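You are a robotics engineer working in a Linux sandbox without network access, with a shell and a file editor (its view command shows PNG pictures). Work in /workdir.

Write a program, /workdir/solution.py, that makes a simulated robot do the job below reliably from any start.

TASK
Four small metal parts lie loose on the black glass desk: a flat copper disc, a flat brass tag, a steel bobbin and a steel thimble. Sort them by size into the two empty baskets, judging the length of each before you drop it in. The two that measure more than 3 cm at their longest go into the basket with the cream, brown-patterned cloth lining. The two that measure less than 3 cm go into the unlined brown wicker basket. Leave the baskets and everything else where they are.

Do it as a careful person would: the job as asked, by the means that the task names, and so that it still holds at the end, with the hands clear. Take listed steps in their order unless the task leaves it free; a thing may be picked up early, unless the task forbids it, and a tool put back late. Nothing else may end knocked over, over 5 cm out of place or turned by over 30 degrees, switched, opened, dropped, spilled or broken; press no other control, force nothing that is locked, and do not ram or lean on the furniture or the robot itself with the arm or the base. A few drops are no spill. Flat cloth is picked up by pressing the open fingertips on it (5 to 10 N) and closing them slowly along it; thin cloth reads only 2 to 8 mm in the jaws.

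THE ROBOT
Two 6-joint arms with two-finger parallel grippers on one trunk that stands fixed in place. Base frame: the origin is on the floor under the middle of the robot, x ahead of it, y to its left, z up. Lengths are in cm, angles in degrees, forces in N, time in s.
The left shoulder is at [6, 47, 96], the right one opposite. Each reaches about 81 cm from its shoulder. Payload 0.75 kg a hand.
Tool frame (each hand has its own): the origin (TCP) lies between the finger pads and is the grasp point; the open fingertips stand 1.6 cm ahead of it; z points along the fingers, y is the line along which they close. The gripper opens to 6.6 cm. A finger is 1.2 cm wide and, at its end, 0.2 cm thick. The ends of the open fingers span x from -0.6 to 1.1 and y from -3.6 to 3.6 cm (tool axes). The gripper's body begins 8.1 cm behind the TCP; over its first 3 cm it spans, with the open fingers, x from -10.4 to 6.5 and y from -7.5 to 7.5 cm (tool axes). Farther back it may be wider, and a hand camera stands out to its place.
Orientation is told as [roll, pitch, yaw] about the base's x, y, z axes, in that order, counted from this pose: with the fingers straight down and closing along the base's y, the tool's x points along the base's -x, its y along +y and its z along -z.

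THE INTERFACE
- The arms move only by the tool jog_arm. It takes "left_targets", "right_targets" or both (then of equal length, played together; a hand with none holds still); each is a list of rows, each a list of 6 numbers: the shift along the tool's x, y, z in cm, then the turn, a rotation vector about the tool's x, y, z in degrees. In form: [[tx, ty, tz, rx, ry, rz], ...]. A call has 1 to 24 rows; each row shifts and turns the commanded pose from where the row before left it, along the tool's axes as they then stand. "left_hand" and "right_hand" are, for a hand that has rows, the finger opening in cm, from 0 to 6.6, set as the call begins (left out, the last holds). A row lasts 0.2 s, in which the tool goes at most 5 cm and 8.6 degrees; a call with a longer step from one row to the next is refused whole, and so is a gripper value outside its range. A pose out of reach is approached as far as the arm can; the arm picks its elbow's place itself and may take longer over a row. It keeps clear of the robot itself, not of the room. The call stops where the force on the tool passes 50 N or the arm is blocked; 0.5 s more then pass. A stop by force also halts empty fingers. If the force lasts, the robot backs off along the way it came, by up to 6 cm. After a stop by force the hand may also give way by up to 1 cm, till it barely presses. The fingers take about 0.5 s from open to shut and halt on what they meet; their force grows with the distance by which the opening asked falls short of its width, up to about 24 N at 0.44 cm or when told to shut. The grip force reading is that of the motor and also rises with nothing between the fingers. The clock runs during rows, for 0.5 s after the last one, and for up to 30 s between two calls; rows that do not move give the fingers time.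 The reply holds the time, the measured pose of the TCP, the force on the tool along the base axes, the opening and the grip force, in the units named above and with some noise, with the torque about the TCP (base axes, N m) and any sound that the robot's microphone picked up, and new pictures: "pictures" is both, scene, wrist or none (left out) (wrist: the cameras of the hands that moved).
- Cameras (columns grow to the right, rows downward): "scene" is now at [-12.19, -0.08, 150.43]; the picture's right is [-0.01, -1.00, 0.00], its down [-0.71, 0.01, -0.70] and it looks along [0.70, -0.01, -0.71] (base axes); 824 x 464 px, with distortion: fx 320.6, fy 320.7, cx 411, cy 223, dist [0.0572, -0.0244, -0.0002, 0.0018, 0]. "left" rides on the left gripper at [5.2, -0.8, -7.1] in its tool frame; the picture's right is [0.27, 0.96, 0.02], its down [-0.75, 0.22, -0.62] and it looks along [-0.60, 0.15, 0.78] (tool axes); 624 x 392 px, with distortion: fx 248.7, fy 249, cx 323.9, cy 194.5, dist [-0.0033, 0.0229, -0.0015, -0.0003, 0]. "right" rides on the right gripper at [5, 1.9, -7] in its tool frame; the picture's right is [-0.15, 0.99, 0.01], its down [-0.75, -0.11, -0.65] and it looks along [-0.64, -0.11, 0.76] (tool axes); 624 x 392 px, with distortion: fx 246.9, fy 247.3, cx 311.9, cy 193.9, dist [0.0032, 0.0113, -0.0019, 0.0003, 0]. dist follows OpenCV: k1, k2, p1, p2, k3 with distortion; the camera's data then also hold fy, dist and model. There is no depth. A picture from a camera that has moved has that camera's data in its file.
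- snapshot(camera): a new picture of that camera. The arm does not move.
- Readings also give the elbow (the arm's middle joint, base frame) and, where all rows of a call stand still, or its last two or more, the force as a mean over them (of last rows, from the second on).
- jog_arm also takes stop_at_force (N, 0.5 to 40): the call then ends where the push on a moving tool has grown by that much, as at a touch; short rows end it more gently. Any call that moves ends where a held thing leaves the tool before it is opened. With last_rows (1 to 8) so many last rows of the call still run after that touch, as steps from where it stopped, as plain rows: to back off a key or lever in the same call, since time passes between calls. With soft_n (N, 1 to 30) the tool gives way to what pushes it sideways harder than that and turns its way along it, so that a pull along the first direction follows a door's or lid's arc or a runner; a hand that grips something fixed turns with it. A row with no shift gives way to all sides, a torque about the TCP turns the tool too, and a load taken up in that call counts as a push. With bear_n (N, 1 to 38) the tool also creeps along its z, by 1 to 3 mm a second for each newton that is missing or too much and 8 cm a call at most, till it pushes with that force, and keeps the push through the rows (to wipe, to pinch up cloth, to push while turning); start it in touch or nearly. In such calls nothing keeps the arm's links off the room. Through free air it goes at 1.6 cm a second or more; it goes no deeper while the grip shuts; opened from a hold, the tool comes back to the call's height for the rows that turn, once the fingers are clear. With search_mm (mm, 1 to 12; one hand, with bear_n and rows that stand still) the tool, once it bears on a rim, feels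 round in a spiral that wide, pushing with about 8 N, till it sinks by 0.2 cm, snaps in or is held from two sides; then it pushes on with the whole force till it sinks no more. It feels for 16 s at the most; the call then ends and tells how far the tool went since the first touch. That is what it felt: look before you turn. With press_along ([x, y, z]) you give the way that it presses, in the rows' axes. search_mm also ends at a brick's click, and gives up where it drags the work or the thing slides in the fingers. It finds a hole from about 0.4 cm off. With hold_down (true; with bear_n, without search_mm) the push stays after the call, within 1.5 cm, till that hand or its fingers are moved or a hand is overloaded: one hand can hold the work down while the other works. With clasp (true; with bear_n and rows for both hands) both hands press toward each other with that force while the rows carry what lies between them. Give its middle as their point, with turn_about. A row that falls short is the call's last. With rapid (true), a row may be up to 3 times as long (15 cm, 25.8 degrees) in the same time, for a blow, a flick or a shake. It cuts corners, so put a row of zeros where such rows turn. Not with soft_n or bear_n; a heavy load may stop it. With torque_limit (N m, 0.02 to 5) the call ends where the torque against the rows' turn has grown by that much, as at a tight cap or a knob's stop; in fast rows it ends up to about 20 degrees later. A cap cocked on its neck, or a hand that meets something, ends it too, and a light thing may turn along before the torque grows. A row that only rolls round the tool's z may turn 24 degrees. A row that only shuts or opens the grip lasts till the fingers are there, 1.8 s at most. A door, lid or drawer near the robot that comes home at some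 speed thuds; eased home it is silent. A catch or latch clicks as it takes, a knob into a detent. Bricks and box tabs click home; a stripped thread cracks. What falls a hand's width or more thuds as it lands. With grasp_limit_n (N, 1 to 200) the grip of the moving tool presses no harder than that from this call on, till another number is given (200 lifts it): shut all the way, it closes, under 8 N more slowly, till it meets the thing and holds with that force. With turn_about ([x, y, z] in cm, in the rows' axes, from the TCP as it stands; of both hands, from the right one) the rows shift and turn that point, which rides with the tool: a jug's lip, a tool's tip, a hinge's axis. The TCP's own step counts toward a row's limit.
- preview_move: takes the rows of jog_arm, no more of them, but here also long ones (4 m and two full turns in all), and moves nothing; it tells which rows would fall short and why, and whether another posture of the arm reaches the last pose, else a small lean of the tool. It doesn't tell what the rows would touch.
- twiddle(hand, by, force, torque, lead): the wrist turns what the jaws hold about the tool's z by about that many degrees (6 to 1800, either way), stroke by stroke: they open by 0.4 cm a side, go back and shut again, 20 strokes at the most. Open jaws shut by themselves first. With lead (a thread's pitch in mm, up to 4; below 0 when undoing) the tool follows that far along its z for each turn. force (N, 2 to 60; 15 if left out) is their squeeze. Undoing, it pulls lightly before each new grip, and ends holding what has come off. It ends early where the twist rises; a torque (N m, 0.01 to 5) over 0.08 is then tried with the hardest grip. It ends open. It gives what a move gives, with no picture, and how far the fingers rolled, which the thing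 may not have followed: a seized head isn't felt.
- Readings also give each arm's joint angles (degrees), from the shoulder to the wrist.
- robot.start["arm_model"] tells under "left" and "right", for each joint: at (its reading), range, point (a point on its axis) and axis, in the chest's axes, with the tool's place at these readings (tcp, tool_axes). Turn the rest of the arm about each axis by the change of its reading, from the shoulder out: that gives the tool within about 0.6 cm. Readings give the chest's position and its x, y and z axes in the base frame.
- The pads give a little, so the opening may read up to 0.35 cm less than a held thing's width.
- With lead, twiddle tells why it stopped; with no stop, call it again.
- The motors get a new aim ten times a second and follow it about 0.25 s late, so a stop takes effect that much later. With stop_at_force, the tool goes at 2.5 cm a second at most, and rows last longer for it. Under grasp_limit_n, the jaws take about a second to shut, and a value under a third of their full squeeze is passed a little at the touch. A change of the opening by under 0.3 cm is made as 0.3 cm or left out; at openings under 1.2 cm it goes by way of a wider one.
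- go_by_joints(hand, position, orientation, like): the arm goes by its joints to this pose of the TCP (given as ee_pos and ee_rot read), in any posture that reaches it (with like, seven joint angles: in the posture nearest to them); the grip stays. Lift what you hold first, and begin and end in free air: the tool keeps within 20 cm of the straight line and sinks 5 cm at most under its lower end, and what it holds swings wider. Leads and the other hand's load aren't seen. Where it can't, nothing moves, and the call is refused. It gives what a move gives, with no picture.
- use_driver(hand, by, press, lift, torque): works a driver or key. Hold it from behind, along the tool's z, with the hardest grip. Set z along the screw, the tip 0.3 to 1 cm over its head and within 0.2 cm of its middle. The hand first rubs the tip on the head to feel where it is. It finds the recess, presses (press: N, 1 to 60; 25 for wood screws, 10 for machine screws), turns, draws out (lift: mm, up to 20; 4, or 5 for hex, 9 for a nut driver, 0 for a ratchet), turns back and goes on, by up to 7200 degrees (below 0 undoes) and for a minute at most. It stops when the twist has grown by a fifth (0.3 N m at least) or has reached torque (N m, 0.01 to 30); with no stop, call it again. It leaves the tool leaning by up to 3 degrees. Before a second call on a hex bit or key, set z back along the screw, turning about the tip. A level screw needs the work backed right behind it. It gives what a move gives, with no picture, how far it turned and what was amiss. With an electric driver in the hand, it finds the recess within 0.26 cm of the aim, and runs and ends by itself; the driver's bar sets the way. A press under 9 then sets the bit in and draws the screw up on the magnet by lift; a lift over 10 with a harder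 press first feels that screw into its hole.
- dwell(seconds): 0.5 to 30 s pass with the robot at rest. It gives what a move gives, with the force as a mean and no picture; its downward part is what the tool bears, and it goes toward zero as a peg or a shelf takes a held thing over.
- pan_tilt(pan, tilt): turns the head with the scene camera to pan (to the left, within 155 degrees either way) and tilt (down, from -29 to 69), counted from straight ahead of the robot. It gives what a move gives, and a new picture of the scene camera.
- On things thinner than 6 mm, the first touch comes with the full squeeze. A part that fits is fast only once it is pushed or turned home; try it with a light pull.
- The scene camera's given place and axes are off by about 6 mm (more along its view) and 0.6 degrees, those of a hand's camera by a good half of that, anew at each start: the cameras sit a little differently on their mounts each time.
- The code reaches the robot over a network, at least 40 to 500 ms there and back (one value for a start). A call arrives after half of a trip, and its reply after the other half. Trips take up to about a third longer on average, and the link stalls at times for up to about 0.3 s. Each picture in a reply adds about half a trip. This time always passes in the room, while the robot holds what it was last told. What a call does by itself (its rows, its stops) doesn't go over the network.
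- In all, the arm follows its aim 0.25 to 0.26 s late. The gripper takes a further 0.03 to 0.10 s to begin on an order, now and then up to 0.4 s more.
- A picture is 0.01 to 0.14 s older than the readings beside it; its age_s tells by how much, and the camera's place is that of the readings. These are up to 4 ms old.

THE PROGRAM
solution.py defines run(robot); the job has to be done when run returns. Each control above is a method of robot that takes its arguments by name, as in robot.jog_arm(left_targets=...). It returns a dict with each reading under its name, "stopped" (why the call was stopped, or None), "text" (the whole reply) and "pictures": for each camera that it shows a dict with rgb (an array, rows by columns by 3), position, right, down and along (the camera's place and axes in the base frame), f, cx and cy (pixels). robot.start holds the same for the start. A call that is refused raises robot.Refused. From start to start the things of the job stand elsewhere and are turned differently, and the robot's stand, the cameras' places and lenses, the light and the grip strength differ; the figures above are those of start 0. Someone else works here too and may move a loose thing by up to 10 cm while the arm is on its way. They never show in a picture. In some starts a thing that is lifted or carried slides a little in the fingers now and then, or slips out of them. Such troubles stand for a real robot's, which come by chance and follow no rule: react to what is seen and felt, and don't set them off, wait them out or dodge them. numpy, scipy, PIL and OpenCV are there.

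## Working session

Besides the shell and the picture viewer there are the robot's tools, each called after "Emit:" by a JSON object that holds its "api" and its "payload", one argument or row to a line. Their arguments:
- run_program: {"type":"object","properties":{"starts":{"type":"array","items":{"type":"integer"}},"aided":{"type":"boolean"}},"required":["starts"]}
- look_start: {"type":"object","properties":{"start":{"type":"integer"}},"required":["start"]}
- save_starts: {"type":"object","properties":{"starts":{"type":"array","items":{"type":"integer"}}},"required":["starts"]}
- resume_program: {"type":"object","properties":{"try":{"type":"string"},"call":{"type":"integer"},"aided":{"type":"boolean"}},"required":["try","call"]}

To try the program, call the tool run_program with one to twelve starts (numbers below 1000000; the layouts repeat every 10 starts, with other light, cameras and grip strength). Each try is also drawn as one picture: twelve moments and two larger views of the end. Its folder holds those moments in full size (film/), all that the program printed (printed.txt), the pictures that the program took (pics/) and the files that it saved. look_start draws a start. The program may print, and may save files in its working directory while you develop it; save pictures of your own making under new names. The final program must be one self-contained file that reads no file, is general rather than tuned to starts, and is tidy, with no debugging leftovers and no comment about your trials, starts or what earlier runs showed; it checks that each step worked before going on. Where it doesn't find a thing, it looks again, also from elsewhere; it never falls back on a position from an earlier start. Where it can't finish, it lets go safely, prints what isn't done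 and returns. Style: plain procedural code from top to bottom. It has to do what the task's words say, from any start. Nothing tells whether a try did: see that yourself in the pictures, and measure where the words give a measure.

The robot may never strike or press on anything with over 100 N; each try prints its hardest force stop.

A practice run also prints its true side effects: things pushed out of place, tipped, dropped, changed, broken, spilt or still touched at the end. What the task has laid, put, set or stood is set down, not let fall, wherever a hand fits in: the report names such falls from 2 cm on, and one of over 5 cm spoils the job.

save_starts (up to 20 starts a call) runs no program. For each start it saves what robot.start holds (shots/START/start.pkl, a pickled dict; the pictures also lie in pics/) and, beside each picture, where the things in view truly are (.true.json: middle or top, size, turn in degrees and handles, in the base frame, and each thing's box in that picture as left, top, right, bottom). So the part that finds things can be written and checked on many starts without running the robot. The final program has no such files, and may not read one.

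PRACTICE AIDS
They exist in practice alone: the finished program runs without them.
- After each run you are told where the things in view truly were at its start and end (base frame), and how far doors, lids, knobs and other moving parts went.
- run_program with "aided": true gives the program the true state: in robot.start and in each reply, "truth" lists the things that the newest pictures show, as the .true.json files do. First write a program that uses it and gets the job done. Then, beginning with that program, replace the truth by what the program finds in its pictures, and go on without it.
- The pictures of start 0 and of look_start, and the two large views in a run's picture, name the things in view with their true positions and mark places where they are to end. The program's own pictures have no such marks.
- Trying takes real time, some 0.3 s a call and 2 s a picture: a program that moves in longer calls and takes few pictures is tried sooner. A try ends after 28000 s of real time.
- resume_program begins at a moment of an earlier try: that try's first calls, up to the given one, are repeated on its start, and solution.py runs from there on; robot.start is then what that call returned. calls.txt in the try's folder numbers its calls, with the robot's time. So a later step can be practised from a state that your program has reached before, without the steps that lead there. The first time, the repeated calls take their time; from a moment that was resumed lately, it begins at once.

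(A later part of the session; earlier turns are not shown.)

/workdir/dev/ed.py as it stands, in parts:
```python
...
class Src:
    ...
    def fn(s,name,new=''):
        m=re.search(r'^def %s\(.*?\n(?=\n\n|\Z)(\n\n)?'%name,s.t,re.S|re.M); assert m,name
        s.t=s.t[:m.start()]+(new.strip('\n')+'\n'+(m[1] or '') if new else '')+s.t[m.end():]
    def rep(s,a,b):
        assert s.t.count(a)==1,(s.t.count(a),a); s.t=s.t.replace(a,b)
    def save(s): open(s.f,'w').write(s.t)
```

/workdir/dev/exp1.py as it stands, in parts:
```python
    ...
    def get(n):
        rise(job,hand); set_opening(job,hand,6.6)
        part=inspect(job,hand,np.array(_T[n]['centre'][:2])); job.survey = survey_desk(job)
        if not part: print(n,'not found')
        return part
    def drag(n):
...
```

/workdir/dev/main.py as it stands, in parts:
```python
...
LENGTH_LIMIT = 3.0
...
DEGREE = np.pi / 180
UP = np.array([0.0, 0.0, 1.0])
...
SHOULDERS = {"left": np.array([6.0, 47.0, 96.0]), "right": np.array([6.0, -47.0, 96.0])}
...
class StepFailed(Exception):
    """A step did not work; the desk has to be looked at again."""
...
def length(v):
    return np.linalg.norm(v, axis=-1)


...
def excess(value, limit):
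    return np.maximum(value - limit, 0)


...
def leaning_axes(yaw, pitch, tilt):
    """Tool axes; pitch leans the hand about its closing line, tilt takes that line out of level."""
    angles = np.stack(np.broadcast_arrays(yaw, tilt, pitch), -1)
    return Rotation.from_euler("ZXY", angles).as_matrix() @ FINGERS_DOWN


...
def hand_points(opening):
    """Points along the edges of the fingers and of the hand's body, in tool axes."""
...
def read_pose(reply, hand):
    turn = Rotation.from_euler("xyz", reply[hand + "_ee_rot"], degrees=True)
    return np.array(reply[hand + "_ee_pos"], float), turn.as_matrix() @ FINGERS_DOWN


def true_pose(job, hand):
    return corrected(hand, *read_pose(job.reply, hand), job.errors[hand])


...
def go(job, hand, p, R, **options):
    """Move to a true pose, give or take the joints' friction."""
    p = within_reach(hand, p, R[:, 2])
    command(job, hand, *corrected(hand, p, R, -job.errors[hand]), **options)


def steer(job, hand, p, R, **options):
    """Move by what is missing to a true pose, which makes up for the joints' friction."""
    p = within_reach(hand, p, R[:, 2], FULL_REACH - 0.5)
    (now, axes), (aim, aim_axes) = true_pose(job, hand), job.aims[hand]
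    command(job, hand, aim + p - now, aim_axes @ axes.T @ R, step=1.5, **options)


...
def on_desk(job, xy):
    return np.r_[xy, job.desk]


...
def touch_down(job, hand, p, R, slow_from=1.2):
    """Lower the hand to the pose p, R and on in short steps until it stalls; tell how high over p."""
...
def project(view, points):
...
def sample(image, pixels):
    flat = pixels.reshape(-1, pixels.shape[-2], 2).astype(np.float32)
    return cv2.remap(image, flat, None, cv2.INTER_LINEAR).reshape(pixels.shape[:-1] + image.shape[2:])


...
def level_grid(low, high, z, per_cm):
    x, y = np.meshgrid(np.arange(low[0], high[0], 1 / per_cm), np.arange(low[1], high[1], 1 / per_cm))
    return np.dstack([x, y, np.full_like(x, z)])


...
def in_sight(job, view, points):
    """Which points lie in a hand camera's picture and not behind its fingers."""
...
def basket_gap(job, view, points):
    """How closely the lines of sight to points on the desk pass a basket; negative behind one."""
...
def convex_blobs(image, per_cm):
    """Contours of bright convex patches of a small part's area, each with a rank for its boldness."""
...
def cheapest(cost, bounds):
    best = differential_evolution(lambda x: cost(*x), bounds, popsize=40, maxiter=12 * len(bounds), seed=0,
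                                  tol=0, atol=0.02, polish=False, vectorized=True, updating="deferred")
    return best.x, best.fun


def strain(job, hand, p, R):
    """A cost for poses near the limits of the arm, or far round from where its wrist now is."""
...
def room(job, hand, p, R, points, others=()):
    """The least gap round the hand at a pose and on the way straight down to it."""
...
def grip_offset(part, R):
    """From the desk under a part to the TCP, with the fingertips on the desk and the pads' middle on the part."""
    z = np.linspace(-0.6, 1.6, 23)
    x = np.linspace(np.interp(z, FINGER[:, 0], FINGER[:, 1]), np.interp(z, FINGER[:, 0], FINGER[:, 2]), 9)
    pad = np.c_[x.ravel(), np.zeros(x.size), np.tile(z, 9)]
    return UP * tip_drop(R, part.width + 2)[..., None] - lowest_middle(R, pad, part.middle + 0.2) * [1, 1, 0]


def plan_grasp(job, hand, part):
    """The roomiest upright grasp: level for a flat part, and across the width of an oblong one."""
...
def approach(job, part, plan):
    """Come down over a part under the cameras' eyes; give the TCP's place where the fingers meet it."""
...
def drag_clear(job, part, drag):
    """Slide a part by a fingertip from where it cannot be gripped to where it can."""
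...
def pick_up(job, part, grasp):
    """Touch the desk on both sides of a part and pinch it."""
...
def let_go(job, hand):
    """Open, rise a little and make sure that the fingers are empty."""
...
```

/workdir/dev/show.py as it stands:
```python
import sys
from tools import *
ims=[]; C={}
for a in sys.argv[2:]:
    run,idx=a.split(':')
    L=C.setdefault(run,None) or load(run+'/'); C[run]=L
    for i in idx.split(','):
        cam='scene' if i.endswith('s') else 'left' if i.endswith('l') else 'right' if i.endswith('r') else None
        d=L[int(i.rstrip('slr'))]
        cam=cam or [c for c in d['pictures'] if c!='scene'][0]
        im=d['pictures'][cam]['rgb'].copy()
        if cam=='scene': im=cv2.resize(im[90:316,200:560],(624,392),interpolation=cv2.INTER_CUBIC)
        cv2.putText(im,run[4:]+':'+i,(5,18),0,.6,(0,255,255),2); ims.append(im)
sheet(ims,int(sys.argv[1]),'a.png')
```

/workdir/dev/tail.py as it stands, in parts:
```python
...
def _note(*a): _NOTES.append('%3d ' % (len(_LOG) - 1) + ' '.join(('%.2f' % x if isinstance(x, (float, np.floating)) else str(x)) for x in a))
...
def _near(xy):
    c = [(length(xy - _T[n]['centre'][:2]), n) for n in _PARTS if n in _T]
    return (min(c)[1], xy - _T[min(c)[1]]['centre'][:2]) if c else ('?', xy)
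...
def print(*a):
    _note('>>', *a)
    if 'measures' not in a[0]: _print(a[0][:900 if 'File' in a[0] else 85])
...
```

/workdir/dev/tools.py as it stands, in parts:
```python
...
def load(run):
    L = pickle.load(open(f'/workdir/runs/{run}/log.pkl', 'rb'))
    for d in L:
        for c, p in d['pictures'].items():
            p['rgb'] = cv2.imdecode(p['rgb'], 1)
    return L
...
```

```bash
cd /workdir/dev && cp main.py old/main_013.py && cat ed.py && cat > e1.py <<'EOF'
from ed import *
s=Src()
s.fn('outlines','''def under_glass(view, shape):
    """Whether a shape has the green tint of the desk's frame, whose square ends show through the glass."""
    middle = shape.border.mean(0)
    inside = np.linspace(middle, shape.border, 7)[1:-1]
    red, green, _ = sample(view.rgb, project(view, inside)).T + 5
    return np.median(green / red) > (0.97 if shape.square else 1.12)


def shape_of(view, border):
    """The place, size and turn of an outline, less what a standing part's height adds in a slanting view."""
    points = border[:, :2].astype(np.float32)
    xy, sides, angle = cv2.minAreaRect(points)
    width, longest = sorted(sides)
    ray = np.r_[xy, border[0, 2]] - view.position
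    if_standing = max(width, longest + min(width, 2.3) * length(ray[:2]) / ray[2])
    flat = if_standing > LENGTH_LIMIT
    return SimpleNamespace(
        xy=np.array(xy), length=longest if flat else if_standing, width=width, middle=0.25 if flat else 1.1,
        yaw=(angle + 90 * (sides[1] > sides[0])) * DEGREE, border=border, reading=view.reading, ray=ray @ view.tool,
        square=longest < 1.4 * width and cv2.contourArea(points) > 0.84 * longest * width)


def outlines(job, view, centre, half):
    """Shapes near a place on the desk that a hand picture shows whole: bright, or brass or copper red."""
    per_cm = 16
    grid = level_grid(centre - half, centre + half, job.desk + 0.6, per_cm)
    plan = sample(view.rgb, project(view, grid))
    blobs = list(convex_blobs(plan.max(-1), per_cm))
    redness = excess(plan[..., 0], 1.5 * plan[..., 2])
    blobs += [(rank / 4, edge) for rank, edge in convex_blobs(redness + 15, per_cm)]
    shapes = []
    for _, edge in sorted(blobs, key=lambda blob: -blob[0]):
        shape = shape_of(view, grid[edge[:, 1], edge[:, 0]])
        if shape.width > 1.2 and shape.length < 7.5 and all(length(shape.xy - other.xy) > 1.6 for other in shapes):
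            shapes.append(shape)
    return [shape for shape in shapes if in_sight(job, view, shape.border).all()
            and basket_gap(job, view, shape.border).mean() > -0.5 and not under_glass(view, shape)]
''')
s.fn('drag_clear','''def drag_clear(job, part, drag):
    """Slide a part by a fingertip from where it cannot be gripped to where it can."""
    hand, highest = drag.hand, part.middle + 1.0
    if not -0.7 < touch_down(job, hand, approach(job, part, drag), drag.R, highest) < highest:
        raise StepFailed("the fingers did not meet the top of the part")
    start, R = true_pose(job, hand)
    for goal in np.linspace(start, start + drag.shift, int(length(drag.shift)) + 2)[1:]:
        steer(job, hand, np.r_[goal[:2], true_pose(job, hand)[0][2]], R)
        if true_pose(job, hand)[0][2] < start[2] - 0.6 or job.reply[hand + "_force"][2] > 18:
            raise StepFailed("the fingers are off the part")
    job.setbacks.append(part.xy)
    job.leads = [part.xy + drag.shift[:2]]
''')
s.save()
EOF
python e1.py && python col.py | cut -c1-200
```

```text
import re
class Src:
    def __init__(s,f='/workdir/dev/main.py'): s.f=f; s.t=open(f).read()
    def fn(s,name,new=''):
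        m=re.search(r'^def %s\(.*?\n(?=\n\n|\Z)(\n\n)?'%name,s.t,re.S|re.M); assert m,name
        s.t=s.t[:m.start()]+(new.strip('\n')+'\n'+(m[1] or '') if new else '')+s.t[m.end():]
    def rep(s,a,b):
        assert s.t.count(a)==1,(s.t.count(a),a); s.t=s.t.replace(a,b)
    def save(s): open(s.f,'w').write(s.t)
FALSE 2 G/R 1.01 1.03 single 1.01 1.03 ground 0.85 0.91 fill 0.88 0.92
brass fob 18 G/R 0.64 0.99 single 0.62 1.05 ground 0.74 0.97 fill 0.9 0.95
copper disc 12 G/R 0.37 0.48 single 0.37 0.51 ground 0.75 0.82 fill 0.78 0.79
steel bobbin 24 G/R 0.72 0.94 single 0.71 0.95 ground 0.76 0.91 fill 0.78 0.83
thimble 40 G/R 0.64 0.94 single 0.62 0.95 ground 0.74 0.96 fill 0.79 1.02
('FALSE', '009_start3', 374, array([57.22, 57.41, 50.12,  1.01,  0.91,  0.88]), np.float64(1.0112028121948242), np.float64(1.0112028121948242))
('FALSE', '009_start8', 310, array([61.  , 62.61, 47.82,  1.03,  0.85,  0.92], dtype=float32), np.float32(1.0267373), np.float32(1.0267373))
```

```bash
cd /workdir/dev && cat geo2.py | head -30; cat > t2.py <<'EOF'
import json,glob,numpy as np
for s in range(10):
    T={}
    for k in (s,s+10):
        for f in glob.glob(f'/workdir/shots/{k}/pics/*.true.json'):
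            j=json.load(open(f)); j=j if isinstance(j,list) else j.get('things',j)
            for t in j: T[t['name']]=t
    print(s,{n.split()[-1] if 'basket' not in n else n[:5]:[round(v) for v in T[n].get('centre',T[n].get('middle'))[:2]] for n in ('thimble','steel bobbin','copper disc','brass fob','lined basket','wicker basket') if n in T})
EOF
python t2.py
```

```text
from main import *
import main, json, glob
np.set_printoptions(precision=2, suppress=True, linewidth=200)
def mkjob(s):
    f=glob.glob(f'/workdir/shots/{s}/pics/*scene*.true.json')
    T=json.load(open(f[0])); T=T if isinstance(T,list) else T['things']
    T={t['name']:t for t in T}
    B={k:SimpleNamespace(kind=k,xy=np.array(T[k+' basket']['centre'][:2]),yaw=T[k+' basket']['yaw']*DEGREE,size=T[k+' basket']['size'][0]/2/BASKETS[k].half[0]) for k in BASKETS}
    job=SimpleNamespace(baskets=B,desk=T['wicker basket']['foot_top_z'][0],mounts={'left':np.array([5.2,-.8,-7.1]),'right':np.array([5,1.9,-7])},aims={h:(SHOULDERS[h]+[30,0,0],FINGERS_DOWN) for h in SHOULDERS},setbacks=[])
    return job,T
if __name__=='__main__':
  for s in (3,13):
    job,T=mkjob(s); print(T['thimble'], T['lined basket'])
    part=SimpleNamespace(xy=np.array(T['thimble']['centre'][:2]),width=1.9,length=1.9,middle=1.1,others=[])
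    for extra in (2,1.2):
      pts=hand_points(1.9+extra)
      for mt in (0,10,20,25,30,35,40,45):
        def cost(yaw,pitch,tilt):
            R=leaning_axes(yaw,pitch,tilt); p=grip_position(job,part,R,part.xy)
            return strain(job,'left',p,R)*.3-room(job,'left',p,R,pts)
        best=min((differential_evolution(lambda x:cost(*x),[(-np.pi,np.pi),(-55*DEGREE,55*DEGREE),(-mt*DEGREE,mt*DEGREE)],popsize=40,maxiter=80,seed=k,tol=0,polish=False,vectorized=True,updating='deferred') for k in range(2)),key=lambda r:r.fun)
        R=leaning_axes(*best.x); p=grip_position(job,part,R,part.xy)
        print(extra,mt,(best.x/DEGREE).round(),room(job,'left',p,R,pts).round(2),forearm('left',p,R[:,2])[1].round(1),R[:,2])
0 {'thimble': [54, -1], 'bobbin': [39, 6], 'disc': [46, 8], 'fob': [36, 28], 'lined': [60, 28], 'wicke': [66, -12]}
1 {'thimble': [62, 4], 'bobbin': [49, 5], 'disc': [50, 22], 'fob': [43, 17], 'lined': [77, 29], 'wicke': [62, -15]}
2 {'thimble': [64, 6], 'bobbin': [41, -7], 'disc': [47, 25], 'fob': [44, 0], 'lined': [66, 24], 'wicke': [64, -10]}
3 {'thimble': [66, 19], 'bobbin': [41, 18], 'disc': [47, 33], 'fob': [45, 9], 'lined': [64, 30], 'wicke': [63, -16]}
4 {'thimble': [63, 6], 'bobbin': [38, 1], 'disc': [52, 1], 'fob': [50, 17], 'lined': [71, 21], 'wicke': [62, -18]}
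5 {'thimble': [62, 4], 'bobbin': [42, 2], 'disc': [62, 9], 'fob': [52, 27], 'lined': [73, 31], 'wicke': [74, -15]}
6 {'thimble': [51, 41], 'bobbin': [31, 49], 'disc': [41, 73], 'fob': [52, 52], 'lined': [66, 68], 'wicke': [64, 20]}
7 {'thimble': [56, 14], 'bobbin': [39, -12], 'disc': [40, 13], 'fob': [43, 4], 'lined': [61, 32], 'wicke': [59, -15]}
8 {'thimble': [66, 12], 'bobbin': [44, 2], 'disc': [62, 9], 'fob': [56, 17], 'lined': [69, 28], 'wicke': [67, -10]}
9 {'thimble': [53, 0], 'bobbin': [32, -14], 'disc': [36, 4], 'fob': [42, 12], 'lined': [62, 22], 'wicke': [56, -19]}
```

```bash
cd /workdir/dev && cat > exp2.py <<'EOF'

_tipped=[]
_sort=sort_part
def sort_part(job, part):
    name=_near(part.xy)[0]; hand=part.hand
    if part.basket=='lined' or name in _tipped: return _sort(job,part)
    pts=hand_points(part.width+2); foot=on_desk(job,part.xy)
    def cost(yaw):
        c=0
        for s in (1,-1):
            R=leaning_axes(yaw,s*45*DEGREE,0); p=foot+grip_offset(part,R)
            c=c+strain(job,hand,p,R)+3*excess(3,room(job,hand,p,R,pts,part.others))
        return c
    (yaw,),c=cheapest(cost,[(-np.pi,np.pi)])
    _note('TIP?',name,yaw/DEGREE,c)
    if c>6: return _sort(job,part)
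    g=plan_grasp(job,hand,part)
    g.R=leaning_axes(yaw,45*DEGREE,0); g.offset=grip_offset(part,g.R)
    pick_up(job,part,g)
    _tipped.append(name)
    p=true_pose(job,hand)[0]
    go(job,hand,p+UP*6,g.R,step=1.2)
    R2=leaning_axes(yaw,-45*DEGREE,0); p2=on_desk(job,part.xy)+grip_offset(part,R2)
    go(job,hand,p2+UP*7,R2)
    touch_down(job,hand,p2,R2,2.0); let_go(job,hand)
    _note('TIPPED',name)
EOF
cat main.py tail.py exp2.py > ../solution.py
```

```text
(no output)
```

Emit:
{"api": "run_program", "payload": {
  "starts": [16,19,17],
  "aided": true
}}

```text
start 16: the program ran to its end; ended at 451 s after 207 calls; force stops 1, the hardest at 52 N; side effects: none; picture: runs/014_start16/film.png
truly, at the start (base frame, cm): thimble middle [51.4, 40.6, 79.6], turned 145.0 degrees; wicker basket middle [64.1, 20.2, 84.4], turned -97.0 degrees; steel bobbin middle [30.9, 48.8, 79.2], turned -162.0 degrees; brass fob middle [51.5, 51.6, 78.8], turned -129.0 degrees; lined basket middle [65.8, 68.4, 83.0], turned -178.0 degrees; copper disc middle [41.4, 72.6, 78.7], turned -40.0 degrees
truly, at the end (base frame, cm): thimble middle [65.6, 15.4, 80.0], turned -90.0 degrees; wicker basket middle [63.9, 20.3, 84.4], turned -97.0 degrees; steel bobbin middle [57.4, 25.5, 79.6], turned 39.0 degrees; lined basket middle [65.8, 68.4, 83.0], turned -178.0 degrees
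Looking again: the part no longer shows where it was.
Looking again: stopped in row 1 (left hand): the force on the tool passed its limit a
208 calls 101 pics

start 19: the program ran to its end; ended at 546 s after 236 calls; force stops 0; side effects: none; picture: runs/014_start19/film.png
truly, at the start (base frame, cm): thimble middle [52.8, 0.4, 79.4], turned 122.0 degrees; wicker basket middle [55.9, -18.6, 84.0], turned 26.0 degrees; steel bobbin middle [32.2, -14.3, 78.8], turned -100.0 degrees; brass fob middle [42.3, 11.6, 78.4], turned -54.0 degrees; lined basket middle [61.7, 21.5, 82.5], turned -146.0 degrees; copper disc middle [36.0, 3.8, 78.3], turned -63.0 degrees
truly, at the end (base frame, cm): thimble middle [58.5, -16.8, 81.0], turned -42.0 degrees; wicker basket middle [55.9, -18.6, 84.0], turned 26.0 degrees; steel bobbin middle [58.0, -16.8, 79.2], turned -169.0 degrees; brass fob middle [62.0, 22.6, 78.8], turned 122.0 degrees; lined basket middle [61.7, 21.5, 82.5], turned -146.0 degrees; copper disc middle [61.5, 23.4, 79.2], turned 49.0 degrees
Looking again: the part no longer shows where it was.
237 calls 106 pics

start 17: the program ran to its end; ended at 693 s after 265 calls; force stops 0; side effects: none; picture: runs/014_start17/film.png
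truly, at the start (base frame, cm): thimble middle [55.9, 14.4, 79.5], turned -99.0 degrees; wicker basket middle [59.1, -15.1, 84.2], turned -62.0 degrees; steel bobbin middle [39.4, -11.9, 79.1], turned -1.0 degrees; brass fob middle [43.1, 3.5, 78.7], turned 23.0 degrees; lined basket middle [60.9, 32.2, 82.7], turned 137.0 degrees; copper disc middle [40.5, 13.0, 78.6], turned 51.0 degrees
truly, at the end (base frame, cm): thimble middle [63.7, -18.2, 79.7], turned 70.0 degrees; wicker basket middle [59.1, -15.1, 84.2], turned -62.0 degrees; brass fob middle [62.8, 31.5, 79.1], turned 65.0 degrees; lined basket middle [60.9, 32.2, 82.7], turned 137.0 degrees; copper disc middle [62.8, 32.5, 79.4], turned 115.0 degrees
Carrying was broken off: stopped in row 15 (left hand): the held thing left the tool;
266 calls 124 pics
```

```bash
cd /workdir && for s in 16 19 17; do echo == $s; grep -v -e '  sight' -e '   cal' -e release -e 'grasp right.*False' -e ' head ' runs/014_start$s/notes.txt | grep -e thimble -e bobbin -e TIP -e DRAG -e '>> [LC]' -e PICK -e STOP -e false -e 'not on' -e basket\ \\[ | cut -c1-150; done
```

```text
== 16
 15 >> Looking again: the part no longer shows where it was.
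 41 PICKED 3.35 32.90
 62 inspect left [52.   40.75] thimble [0.04 0.05] 2.00 2.00 0 False l [0.2 0.7] q0.89 w [0.3 0.1] q0.97
 62 TIP? thimble 37.49 9.16
 77 PICKED 1.65 33.40
 83    TRUE MOVE put_in_basket thimble [64.6, 16.7, 94.0] [65.5, 16.3, 83.8] [1.9, 1.9, 2.1] -87.00
 94    TRUE MOVE locate_baskets thimble [65.5, 16.3, 83.8] [65.6, 15.4, 80.0] [1.9, 1.9, 2.1] -90.00
 98   false shape [52.03 86.25] 1.88 1.88 copper disc [-9.17 17.45]
100   false shape [51.98 88.73] 1.90 1.90 copper disc [-9.22 19.93]
104   false shape [49.41 86.56] 1.88 1.88 copper disc [-11.79  17.76]
106   false shape [49.31 89.06] 2.00 2.00 copper disc [-11.89  20.26]
113 inspect left [40.75 44.  ] steel bobbin [-0.4  -0.06] 2.31 2.31 0 True l [-0.2  0.6] q0.90 w [0.2 0.4] q0.98
113 TIP? steel bobbin 93.25 9.05
128    STOP pick_up/set_opening stopped in row 1 (left hand): the force on the tool passed its limit at 52 N (th
128 >> Looking again: stopped in row 1 (left hand): the force on the tool passed its limit at 52 N (the readings are from after the stop); the command
133    TRUE MOVE locate_baskets steel bobbin [30.9, 48.8, 79.2] [30.3, 49.0, 79.2] [2.1, 2.1, 1.2] -161.00
154 PICKED 2.50 33.20
175 inspect left [41.   44.25] steel bobbin [-0.45 -0.08] 2.31 2.31 0 True l [0.  0.8] q0.90 w [0.5 0.5] q0.98
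175 TIP? steel bobbin -83.37 9.26
190 PICKED 1.95 32.90
196    TRUE MOVE put_in_basket steel bobbin [57.2, 24.9, 93.6] [58.9, 24.3, 85.1] [2.1, 2.1, 1.2] 36.00
207    TRUE MOVE locate_baskets steel bobbin [58.9, 24.3, 85.1] [57.4, 25.5, 79.6] [2.1, 2.1, 1.2] 39.00
== 19
 23 PICKED 2.48 26.00
 59 PICKED 3.39 26.10
 80 inspect right [ 32.25 -14.25] steel bobbin [ 0.35 -0.9 ] 2.25 2.25 0 True l [-0.8  0. ] q0.82 w [-0.4  0.5] q0.91
 80 TIP? steel bobbin 116.28 9.00
 95 PICKED 1.93 26.50
100    TRUE MOVE put_in_basket steel bobbin [57.5, -17.1, 92.8] [57.8, -16.9, 83.3] [2.1, 2.1, 1.2] -171.00
110    TRUE MOVE locate_baskets steel bobbin [57.8, -16.9, 83.3] [57.9, -16.8, 79.2] [2.1, 2.1, 1.2] -170.00
116 inspect left [53.75  0.5 ] thimble [-0.26 -0.18] 1.87 1.87 0 True l [-0.9 -0.1] q0.82 w [-0.6  0.5] q0.90
116 TIP? thimble 78.96 503.56
131 PICKED 1.65 25.90
153    TRUE MOVE locate_baskets thimble [39.4, 0.0, 92.2] [39.3, 0.2, 79.4] [1.8, 1.8, 2.3] 115.00
158 inspect left [39.  0.] thimble [-0.29 -0.24] 1.81 1.81 0 True l [-0.9 -0.1] q0.82 w [-0.6  0.5] q0.91
158 TIP? thimble -146.54 30.77
167 inspect right [39.01 -0.04] thimble [ 0.12 -0.22] 1.81 1.81 0 True l [-0.6  0. ] q0.82 w [-0.3  0.5] q0.91
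174 >> Looking again: the part no longer shows where it was.
185   not on desk [70.1  16.66] brass fob [ 8.1  -5.94]
185   false shape [70.18 15.68] 1.66 1.40 brass fob [ 8.18 -6.92]
191   false shape [64.3  40.23] 2.12 2.12 copper disc [ 2.8  16.83]
193   false shape [66.77 40.06] 2.19 2.19 copper disc [ 5.27 16.66]
198 inspect left [40.25  0.  ] thimble [-0.15 -0.23] 1.87 1.87 0 True l [-0.7  0. ] q0.82 w [-0.6  0.6] q0.91
198 TIP? thimble 37.06 35.14
207 inspect right [39.15 -0.03] thimble [ 0.16 -0.18] 1.81 1.81 0 True l [-0.5  0.1] q0.82 w [-0.3  0.5] q0.91
221 PICKED 1.65 26.50
226    TRUE MOVE put_in_basket thimble [58.1, -17.5, 93.5] [58.0, -17.1, 83.7] [1.8, 1.8, 2.3] -41.00
236    TRUE MOVE locate_baskets thimble [58.0, -17.1, 83.7] [58.5, -16.8, 81.0] [1.8, 1.8, 2.3] -42.00
== 17
 22 PICKED 2.49 33.40
 25    STOP put_in_basket stopped in row 15 (left hand): the held thing left the tool; the commanded pose 
 25 >> Carrying was broken off: stopped in row 15 (left hand): the held thing left the tool; the commanded pose is now the measured one.
 34 inspect right [ 39.25 -12.  ] steel bobbin [-0.01 -0.16] 2.25 2.25 0 True l [-0.3  0.4] q0.87 w [-0.3  0.2] q0.95
 34 TIP? steel bobbin -70.65 14.02
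 49 PICKED 1.91 33.00
 54    TRUE MOVE put_in_basket steel bobbin [57.3, -13.6, 93.2] [58.5, -12.9, 83.4] [2.1, 2.1, 1.2] -54.00
 65    TRUE MOVE locate_baskets steel bobbin [58.5, -12.9, 83.4] [58.7, -12.4, 79.5] [2.1, 2.1, 1.2] -68.00
 85 PICKED 3.41 32.90
106 inspect left [56.75 14.75] thimble [-0.28  0.04] 1.86 1.86 0 True l [-0.5  0.2] q0.87 w [-0.5  0.2] q0.95
106 TIP? thimble 65.43 142.89
121 PICKED 1.63 32.50
142    TRUE MOVE locate_baskets thimble [42.1, -0.1, 92.1] [42.2, 0.0, 79.5] [1.8, 1.8, 2.0] -118.00
147 inspect left [42.  0.] thimble [-0.21 -0.12] 1.86 1.86 0 True l [-0.4  0. ] q0.87 w [-0.4  0.2] q0.95
147 TIP? thimble 45.85 133.61
156 inspect right [41.99 -0.12] thimble [-0.   0.1] 1.77 1.77 0 True l [-0.2  0.2] q0.87 w [-0.2  0.3] q0.95
170 PICKED 1.65 32.70
176    TRUE MOVE put_in_basket thimble [59.1, -17.2, 93.9] [60.8, -16.2, 83.6] [1.8, 1.8, 2.0] -19.00
186    TRUE MOVE locate_baskets thimble [60.8, -16.2, 83.6] [63.7, -18.2, 79.7] [1.8, 1.8, 2.0] 70.00
191   not on desk [72.6  30.29] brass fob [ 9.8  -1.21]
191   false shape [72.88 30.61] 1.89 1.20 brass fob [10.08 -0.89]
197   false shape [70.55 29.92] 1.94 1.94 brass fob [ 7.75 -1.58]
212   false shape [54.36 26.25] 1.46 1.46 brass fob [-8.44 -5.25]
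245   false shape [61.34 49.97] 1.56 1.56 copper disc [-1.46 17.47]
247   false shape [63.46 50.15] 1.92 1.92 copper disc [ 0.66 17.65]
262   false shape [76.98 49.23] 2.01 2.01 copper disc [14.18 16.73]
264   false shape [74.72 49.12] 2.00 2.00 copper disc [11.92 16.62]
```

```bash
cd /workdir/dev && sed -n '/^113/,/^128/p' ../runs/014_start16/notes.txt | cut -c1-160; cat > t2.py <<'EOF'
import pickle,sys
from main import *
np.set_printoptions(precision=2, suppress=True, linewidth=220)
L=pickle.load(open(f'/workdir/runs/{sys.argv[1]}/log.pkl','rb'))
for i in range(int(sys.argv[2]),int(sys.argv[3])):
    d=L[i]; h='left' if 'left_targets' in d['kw'] else 'right'
    if h+'_targets' not in d['kw']: continue
    R=read_pose(L[i-1],h)[1]
    print(i,d['tag'][-14:],R@np.array(d['kw'][h+'_targets'])[:,:3].sum(0),d[h+'_ee_pos'],d[h+'_ee_rot'],'F',d[h+'_force'],d[h+'_torque'],d[h+'_gripper_width'],d[h+'_finger_force'])
EOF
python t2.py 014_start16 119 131; python t2.py 014_start16 183 192; python show.py 2 014_start16:113,119
```

```text
113   sight [0.12 0.12] 2.25 2.25 h 7.69
113     cal steel bobbin [-0.4  -0.06] desk -0.18 [ 0.   0.3 -0.   0.   1.1  1.8]
113 inspect left [40.75 44.  ] steel bobbin [-0.4  -0.06] 2.31 2.31 0 True l [-0.2  0.6] q0.90 w [0.2 0.4] q0.98
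113 TIP? steel bobbin 93.25 9.05
113   grasp left [65.  6. -1.] True gap 7.23 price 0.23 t 0.08
113   grasp right [-121.   49.  -20.] False gap -0.32 price 747.04 t 0.23
113   release left tipz 3.30 lean 10.96 roll 153.69 gap 1.67 t 0.89
113   release right None t 0.89
113 >> A part measures 2.3 cm, so it belongs in the wicker basket.
113   grasp left [65.  6. -1.] True gap 7.23 price 0.23 t 0.08
118   sight [-0.02  0.12] 2.38 2.38 h 17.13
118     cal steel bobbin [-0.37 -0.07] desk -0.19 [-0.   0.3 -0.1  0.   1.   1.8]
119   sight [-0.02  0.11] 2.34 2.34 h 10.25
119     cal steel bobbin [-0.37 -0.07] desk -0.18 [-0.   0.3 -0.1  0.   1.   1.8]
120   sight [0.02 0.2 ] 2.42 2.42 h 4.85
120     cal steel bobbin [-0.36 -0.06] desk -0.16 [-0.   0.3 -0.1  0.1  1.   1.8]
127   touch [-0.01 -0.04  0.03] [-0.3 -0.2 -0.5] [3.8, 0.5, 19.2]
128    STOP pick_up/set_opening stopped in row 1 (left hand): the force on the tool passed its limit at 52 N (th
119 pick_up [ 0.09  0.04 -7.  ] [31.5, 49.21, 88.75] [-2.1, 5.2, 66.3] F [1.9, 1.6, 7.3] [-0.01, 0.43, -0.05] 4.3 0.1
120 pick_up [-0.4  -0.02 -5.13] [31.06, 49.15, 83.35] [-1.7, 5.6, 66.3] F [1.5, -0.4, 6.5] [-0.05, 0.46, -0.05] 4.3 0.1
121 _up/touch_down [-0.01  0.06 -0.41] [31.04, 49.17, 82.99] [-1.6, 5.6, 66.2] F [3.4, -0.6, 8.5] [-0.07, 0.46, -0.05] 4.3 0.1
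122 _up/touch_down [ 0.03  0.03 -1.65] [31.08, 49.26, 81.26] [-1.2, 5.4, 66.9] F [3.2, 2.2, 6.4] [-0.19, 0.4, 0.01] 4.3 0.1
123 _up/touch_down [-0.02 -0.03 -0.3 ] [31.07, 49.28, 81.03] [-1.1, 5.4, 67.0] F [3.2, 2.5, 7.5] [-0.15, 0.45, -0.05] 4.3 0.2
124 _up/touch_down [-0.01 -0.04 -0.3 ] [31.05, 49.29, 80.75] [-1.0, 5.4, 67.0] F [3.5, 0.8, 7.6] [-0.06, 0.44, -0.09] 4.3 0.0
125 _up/touch_down [ 0.   -0.04 -0.3 ] [31.04, 49.22, 80.51] [-1.1, 5.3, 67.0] F [2.6, 1.5, 7.0] [-0.07, 0.43, -0.1] 4.3 0.0
126 _up/touch_down [ 0.   0.  -0.3] [31.01, 49.16, 80.19] [-1.0, 5.3, 66.9] F [3.6, 0.9, 8.6] [-0.07, 0.48, -0.09] 4.3 0.0
127 _up/touch_down [ 0.   0.  -0.3] [31.04, 49.18, 80.17] [-1.1, 5.3, 66.9] F [3.8, 0.5, 19.2] [0.1, 0.88, -0.06] 4.33 1.3
128 up/set_opening [0. 0. 0.] [30.44, 49.51, 80.15] [-0.2, 5.8, 66.9] F [-4.5, 0.7, 8.2] [0.17, -0.44, -0.01] 2.45 0.0
129 park/rise [-0.02 -0.03  8.66] [30.09, 49.32, 88.16] [0.4, 6.3, 67.0] F [-1.7, -0.3, -11.2] [0.04, -0.44, 0.1] 2.55 0.2
130 park/rise [0.09 0.01 8.67] [30.29, 49.29, 96.7] [0.4, 6.2, 67.0] F [0.2, 1.0, -10.1] [-0.02, -0.48, 0.06] 2.55 0.0
183 _up/touch_down [-0.3  -0.21 -0.43] [30.62, 49.01, 82.9] [0.4, 5.3, -13.9] F [2.9, 1.8, 8.5] [0.06, 0.44, -0.13] 4.3 0.0
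184 _up/touch_down [-0.02 -0.11 -1.62] [30.64, 48.9, 81.21] [0.3, 5.3, -13.3] F [2.5, 2.2, 7.3] [-0.03, 0.44, 0.09] 4.3 0.0
185 _up/touch_down [-0.03 -0.01 -0.3 ] [30.68, 48.88, 80.96] [0.3, 5.4, -13.3] F [2.8, 0.1, 6.3] [-0.08, 0.4, 0.07] 4.3 0.1
186 _up/touch_down [-0.06  0.   -0.3 ] [30.58, 48.78, 80.72] [0.3, 5.3, -13.2] F [2.9, 1.4, 6.7] [-0.07, 0.41, 0.08] 4.3 0.0
187 _up/touch_down [ 0.    0.06 -0.3 ] [30.59, 48.82, 80.34] [0.3, 5.3, -13.3] F [4.2, -1.2, 8.2] [-0.03, 0.42, 0.09] 4.3 0.0
188 _up/touch_down [ 0.01  0.   -0.3 ] [30.6, 48.84, 80.14] [0.3, 5.3, -13.4] F [4.1, -0.5, 9.8] [0.04, 0.48, 0.1] 4.3 0.1
189 _up/touch_down [ 0.01  0.   -0.3 ] [30.61, 48.86, 80.12] [0.4, 5.2, -13.4] F [4.5, 0.8, 19.3] [-0.03, 0.5, 0.08] 4.3 0.1
190 up/set_opening [0. 0. 0.] [30.62, 48.85, 80.12] [0.3, 5.1, -13.4] F [-3.1, -1.9, 19.6] [0.28, 0.39, 0.0] 1.95 32.9
191 in_basket/rise [ 0.53 -0.09  9.23] [30.32, 48.67, 88.36] [0.3, 6.1, -12.9] F [-0.8, 0.1, -10.8] [0.09, -0.43, -0.04] 1.95 32.6
```

```bash
cd /workdir/dev && cat > cls.py <<'EOF'
import pickle,sys,glob
from main import *
np.set_printoptions(precision=2, suppress=True, linewidth=220)
rows=[]
for f in sorted(sum((glob.glob(f'/workdir/runs/{a}*/log.pkl') for a in sys.argv[1:]),[])):
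    L=pickle.load(open(f,'rb'))
    for i,d in enumerate(L):
        h='left' if 'left_targets' in d['kw'] else 'right'
        if d['tag']=='pick_up/set_opening' and d['kw'][h+'_hand']==0:
            j=i-1
            while 'touch_down' not in L[j]['tag']: j-=1
            k=j
            while 'touch_down' in L[k]['tag']: k-=1
            p,R=read_pose(L[i-1],h); q,Q=read_pose(d,h)
            rows.append((L[j][h+'_force'][2]-L[k+2][h+'_force'][2],'%s %3d r%2.0f free %4.1f touch %4.1f before %4.1f after %4.1f side %.2f dz %.2f w %.2f lean %2.0f'%(f.split('/')[-2],i,length((p-SHOULDERS[h])[:2]),L[k+2][h+'_force'][2],L[j][h+'_force'][2],L[i-1][h+'_force'][2],d[h+'_force'][2],length((q-p)[:2]),q[2]-p[2],d[h+'_gripper_width'],np.arccos(-R[2,2])/DEGREE)))
rows.sort()
print(len(rows)); print('\n'.join('%.1f %s'%r for r in rows[::max(1,len(rows)//25)]+rows[-8:]))
EOF
python cls.py 008 009 013 014
```

```text
108
-1.5 008_start5 146 r67 free  5.6 touch  4.1 before  4.1 after  4.4 side 0.21 dz -0.07 w 1.73 lean 25
0.1 014_start17  22 r57 free  5.9 touch  6.0 before  6.0 after  4.6 side 0.22 dz -0.01 w 2.49 lean  1
0.3 009_start8 209 r67 free  5.6 touch  5.9 before  5.9 after  6.7 side 0.25 dz -0.03 w 3.41 lean 25
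0.9 009_start2  59 r53 free  5.6 touch  6.5 before  6.5 after  7.7 side 0.04 dz -0.02 w 1.91 lean  9
1.8 014_start17 170 r59 free  5.4 touch  7.2 before  7.2 after 10.0 side 0.28 dz -0.04 w 1.65 lean  9
2.2 008_start7 179 r59 free  5.6 touch  7.8 before  7.8 after  7.0 side 0.20 dz -0.01 w 1.61 lean 13
2.7 009_start7 122 r59 free  3.6 touch  6.3 before  6.3 after  5.4 side 0.10 dz -0.03 w 1.61 lean 13
2.9 008_start4 162 r70 free  6.4 touch  9.3 before  9.3 after  5.5 side 0.19 dz 0.01 w 1.87 lean 42
3.2 008_start9 237 r50 free  5.5 touch  8.7 before  8.7 after 11.1 side 0.19 dz -0.03 w 1.56 lean 17
3.6 013_start13 289 r59 free  4.8 touch  8.4 before  8.4 after  8.2 side 0.32 dz -0.04 w 1.78 lean 11
4.1 013_start6 117 r46 free  6.0 touch 10.1 before 10.1 after 10.6 side 0.31 dz -0.02 w 3.42 lean  1
4.4 009_start6  42 r46 free  6.8 touch 11.2 before 11.2 after 12.0 side 0.14 dz -0.01 w 2.49 lean  3
4.5 013_start18  24 r59 free  4.0 touch  8.5 before  8.5 after 11.2 side 0.06 dz -0.01 w 2.50 lean  4
4.9 013_start8 316 r64 free  4.5 touch  9.4 before  9.4 after  7.0 side 0.28 dz 0.04 w 1.76 lean 19
5.3 008_start7  42 r49 free  5.9 touch 11.2 before 11.2 after 10.6 side 0.13 dz -0.01 w 1.93 lean  7
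5.5 008_start9  92 r51 free  5.9 touch 11.4 before 11.4 after  8.4 side 0.44 dz -0.01 w 2.50 lean  1
5.8 013_start3 225 r58 free  4.6 touch 10.4 before 10.4 after 13.4 side 0.34 dz -0.07 w 1.90 lean 11
6.1 013_start8  49 r62 free  2.6 touch  8.7 before  8.7 after  5.7 side 0.32 dz -0.03 w 1.96 lean 15
6.6 014_start17  49 r48 free  4.6 touch 11.2 before 11.2 after  9.3 side 0.33 dz 0.00 w 1.91 lean 21
6.7 008_start20 137 r56 free  4.3 touch 11.0 before 11.0 after 11.9 side 0.10 dz -0.02 w 3.45 lean  3
7.1 008_start2  25 r53 free  5.7 touch 12.8 before 12.8 after 16.5 side 0.27 dz -0.01 w 1.94 lean  9
7.5 013_start13 109 r59 free  4.8 touch 12.3 before 12.3 after 11.4 side 0.39 dz -0.03 w 1.92 lean 11
7.8 013_start8 104 r67 free  5.1 touch 12.9 before 12.9 after  6.5 side 0.27 dz 0.02 w 3.37 lean 27
8.7 009_start6 150 r44 free  6.0 touch 14.7 before 14.7 after 15.3 side 0.02 dz -0.02 w 3.36 lean  3
9.5 009_start3 127 r59 free  5.1 touch 14.6 before 14.6 after  7.4 side 0.38 dz -0.03 w 1.90 lean 11
11.7 009_start3 441 r39 free  5.9 touch 17.6 before 17.6 after 17.6 side 0.04 dz -0.03 w 0.00 lean  6
12.8 014_start16 128 r25 free  6.4 touch 19.2 before 19.2 after  8.2 side 0.68 dz -0.02 w 2.45 lean  5
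11.7 009_start3 441 r39 free  5.9 touch 17.6 before 17.6 after 17.6 side 0.04 dz -0.03 w 0.00 lean  6
11.8 008_start2  63 r47 free  5.8 touch 17.6 before 17.6 after 16.1 side 0.06 dz 0.01 w 3.42 lean  3
12.0 014_start16 190 r25 free  7.3 touch 19.3 before 19.3 after 19.6 side 0.01 dz 0.00 w 1.95 lean  5
12.4 013_start13  25 r55 free  3.9 touch 16.3 before 16.3 after 12.5 side 0.38 dz -0.01 w 2.50 lean  4
12.8 014_start16 128 r25 free  6.4 touch 19.2 before 19.2 after  8.2 side 0.68 dz -0.02 w 2.45 lean  5
13.7 009_start3 389 r39 free  6.5 touch 20.2 before 20.2 after 29.6 side 0.92 dz -0.07 w 0.00 lean  3
14.9 009_start3 415 r38 free  6.1 touch 21.0 before 21.0 after 22.5 side 0.31 dz -0.03 w 0.00 lean  2
24.0 013_start6  23 r25 free  6.6 touch 30.6 before 30.6 after 31.6 side 0.10 dz 0.01 w 1.94 lean  5
```

```bash
cd /workdir/dev && cat > e1.py <<'EOF'
from ed import *
s=Src()
s.fn('touch_down','''def pressing(job, hand):
    return job.reply[hand + "_force"][2]


def ease_off(job, hand):
    """Take back most of a touch's force, so that the fingertips can slide."""
    for _ in range(4):
        if pressing(job, hand) > 12:
            p, R = true_pose(job, hand)
            steer(job, hand, p + UP * 0.1, R)


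def touch_down(job, hand, p, R, slow_from=1.2):
    """Lower the hand to the pose p, R and on in short steps until it stalls; tell how high over p."""
    steer(job, hand, p + UP * (slow_from + 1.6), R)
    steer(job, hand, p + UP * slow_from, R)
    stalls = 0
    while True:
        before, axes = true_pose(job, hand)
        sideways = 0.6 * (p - before)[:2] * (before[2] - p[2] > 0.4 and not stalls)
        steer(job, hand, before + np.r_[sideways, -0.3], axes)
        z = true_pose(job, hand)[0][2]
        stalls = stalls + 1 if before[2] - z < 0.1 else 0
        if stalls >= (1 if z - p[2] < 0.25 else 2) or pressing(job, hand) > 16:
            ease_off(job, hand)
            return z - p[2]
        if z < p[2] - 2.0 or job.aims[hand][0][2] < p[2] - 5.0:
            raise StepFailed("the fingers did not meet the desk")
''')
s.rep('''    start, R = true_pose(job, hand)
    for goal in np.linspace''','''    (start, R), force = true_pose(job, hand), pressing(job, hand)
    for goal in np.linspace''')
s.rep('''job.reply[hand + "_force"][2] > 18:''','''pressing(job, hand) > force + 5:''')
s.save()
EOF
python e1.py; cat > t3.py <<'EOF'
import pickle,sys,glob
from main import *
F=[]
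for f in sorted(sum((glob.glob(f'/workdir/runs/{a}*/log.pkl') for a in sys.argv[1:]),[])):
    L=pickle.load(open(f,'rb'))
    for i,d in enumerate(L[:-4]):
        h='left' if 'left_targets' in d['kw'] else 'right'
        if all('touch_down' in e['tag'] for e in L[i-2:i+4]): F.append((d[h+'_force'][2],f.split('/')[-2],i))
F.sort(); print(len(F),F[-6:],np.percentile([x[0] for x in F],[1,50,99]))
EOF
python t3.py 008 009 013 014
sed -i 's/if c>6: return/if c>16: return/' exp2.py; cat main.py tail.py exp2.py > ../solution.py
```

```text
307 [(7.2, '009_start6', 73), (7.2, '013_start18', 275), (7.5, '014_start16', 123), (7.6, '014_start16', 124), (8.2, '013_start6', 18), (8.7, '013_start8', 135)] [-12.394   5.1     7.482]
```

Emit:
{"api": "run_program", "payload": {
  "starts": [16,19,17,26],
  "aided": true
}}

```text
start 16: the program ran to its end; ended at 1041 s after 431 calls; force stops 0; side effects: none; picture: runs/015_start16/film.png
truly, at the start (base frame, cm): thimble middle [51.4, 40.6, 79.6], turned 145.0 degrees; wicker basket middle [64.1, 20.2, 84.4], turned -97.0 degrees; steel bobbin middle [30.9, 48.8, 79.2], turned -162.0 degrees; brass fob middle [51.5, 51.6, 78.8], turned -129.0 degrees; lined basket middle [65.8, 68.4, 83.0], turned -178.0 degrees; copper disc middle [41.4, 72.6, 78.7], turned -40.0 degrees
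truly, at the end (base frame, cm): wicker basket middle [64.1, 20.2, 84.4], turned -97.0 degrees; steel bobbin middle [30.9, 49.2, 79.6], turned -178.0 degrees; brass fob middle [67.3, 70.0, 79.2], turned -144.0 degrees; lined basket middle [65.8, 68.4, 83.0], turned -178.0 degrees
Not done: only 1 of 2 parts are known to be in the wicker basket.
432 calls 258 pics

start 19: the program ran to its end; ended at 1029 s after 376 calls; force stops 0; side effects: none; picture: runs/015_start19/film.png
truly, at the start (base frame, cm): thimble middle [52.8, 0.4, 79.4], turned 122.0 degrees; wicker basket middle [55.9, -18.6, 84.0], turned 26.0 degrees; steel bobbin middle [32.2, -14.3, 78.8], turned -100.0 degrees; brass fob middle [42.3, 11.6, 78.4], turned -54.0 degrees; lined basket middle [61.7, 21.5, 82.5], turned -146.0 degrees; copper disc middle [36.0, 3.8, 78.3], turned -63.0 degrees
truly, at the end (base frame, cm): thimble middle [56.8, -16.7, 79.8], turned 151.0 degrees; wicker basket middle [55.9, -18.6, 84.0], turned 26.0 degrees; steel bobbin middle [32.8, -14.2, 79.3], turned -154.0 degrees; brass fob middle [61.5, 22.6, 78.8], turned 121.0 degrees; lined basket middle [61.7, 21.5, 82.5], turned -146.0 degrees; copper disc middle [59.2, 22.0, 79.0], turned 54.0 degrees
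Looking again: no hand can get at the part.
Not done: only 1 of 2 parts are known to be in the wicker basket.
377 calls 206 pics

start 17: the program ran to its end; ended at 1070 s after 410 calls; force stops 2, the hardest at 50 N; side effects: none; picture: runs/015_start17/film.png
truly, at the start (base frame, cm): thimble middle [55.9, 14.4, 79.5], turned -99.0 degrees; wicker basket middle [59.1, -15.1, 84.2], turned -62.0 degrees; steel bobbin middle [39.4, -11.9, 79.1], turned -1.0 degrees; brass fob middle [43.1, 3.5, 78.7], turned 23.0 degrees; lined basket middle [60.9, 32.2, 82.7], turned 137.0 degrees; copper disc middle [40.5, 13.0, 78.6], turned 51.0 degrees
truly, at the end (base frame, cm): wicker basket middle [60.7, -13.6, 84.2], turned -61.0 degrees; steel bobbin middle [39.4, -12.3, 79.5], turned 7.0 degrees; brass fob middle [60.6, 31.7, 79.1], turned -130.0 degrees; lined basket middle [60.9, 32.2, 82.7], turned 137.0 degrees; copper disc middle [63.0, 32.4, 79.4], turned 117.0 degrees
Looking again: stopped in row 4 (right hand): the force on the tool passed its limit 
Looking again: stopped in row 4 (right hand): the force on the tool passed its limit 
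Looking again: the arm fell short of a pose.
Looking again: the arm fell short of a pose.
Not done: only 1 of 2 parts are known to be in the wicker basket.
411 calls 207 pics

start 26: the program ran to its end; ended at 800 s after 330 calls; force stops 0; side effects: none; picture: runs/015_start26/film.png
truly, at the start (base frame, cm): thimble middle [51.4, 40.6, 79.6], turned 145.0 degrees; wicker basket middle [64.1, 20.2, 84.4], turned -97.0 degrees; steel bobbin middle [30.9, 48.8, 79.2], turned -162.0 degrees; brass fob middle [51.5, 51.6, 78.8], turned -129.0 degrees; lined basket middle [65.8, 68.4, 83.0], turned -178.0 degrees; copper disc middle [41.4, 72.6, 78.7], turned -40.0 degrees
truly, at the end (base frame, cm): wicker basket middle [64.1, 20.2, 84.4], turned -97.0 degrees; steel bobbin middle [30.6, 48.1, 79.6], turned -163.0 degrees; brass fob middle [68.6, 69.6, 79.2], turned -152.0 degrees; lined basket middle [65.8, 68.4, 83.0], turned -178.0 degrees
Looking again: the part no longer shows where it was.
Not done: only 1 of 2 parts are known to be in the wicker basket.
331 calls 185 pics
```

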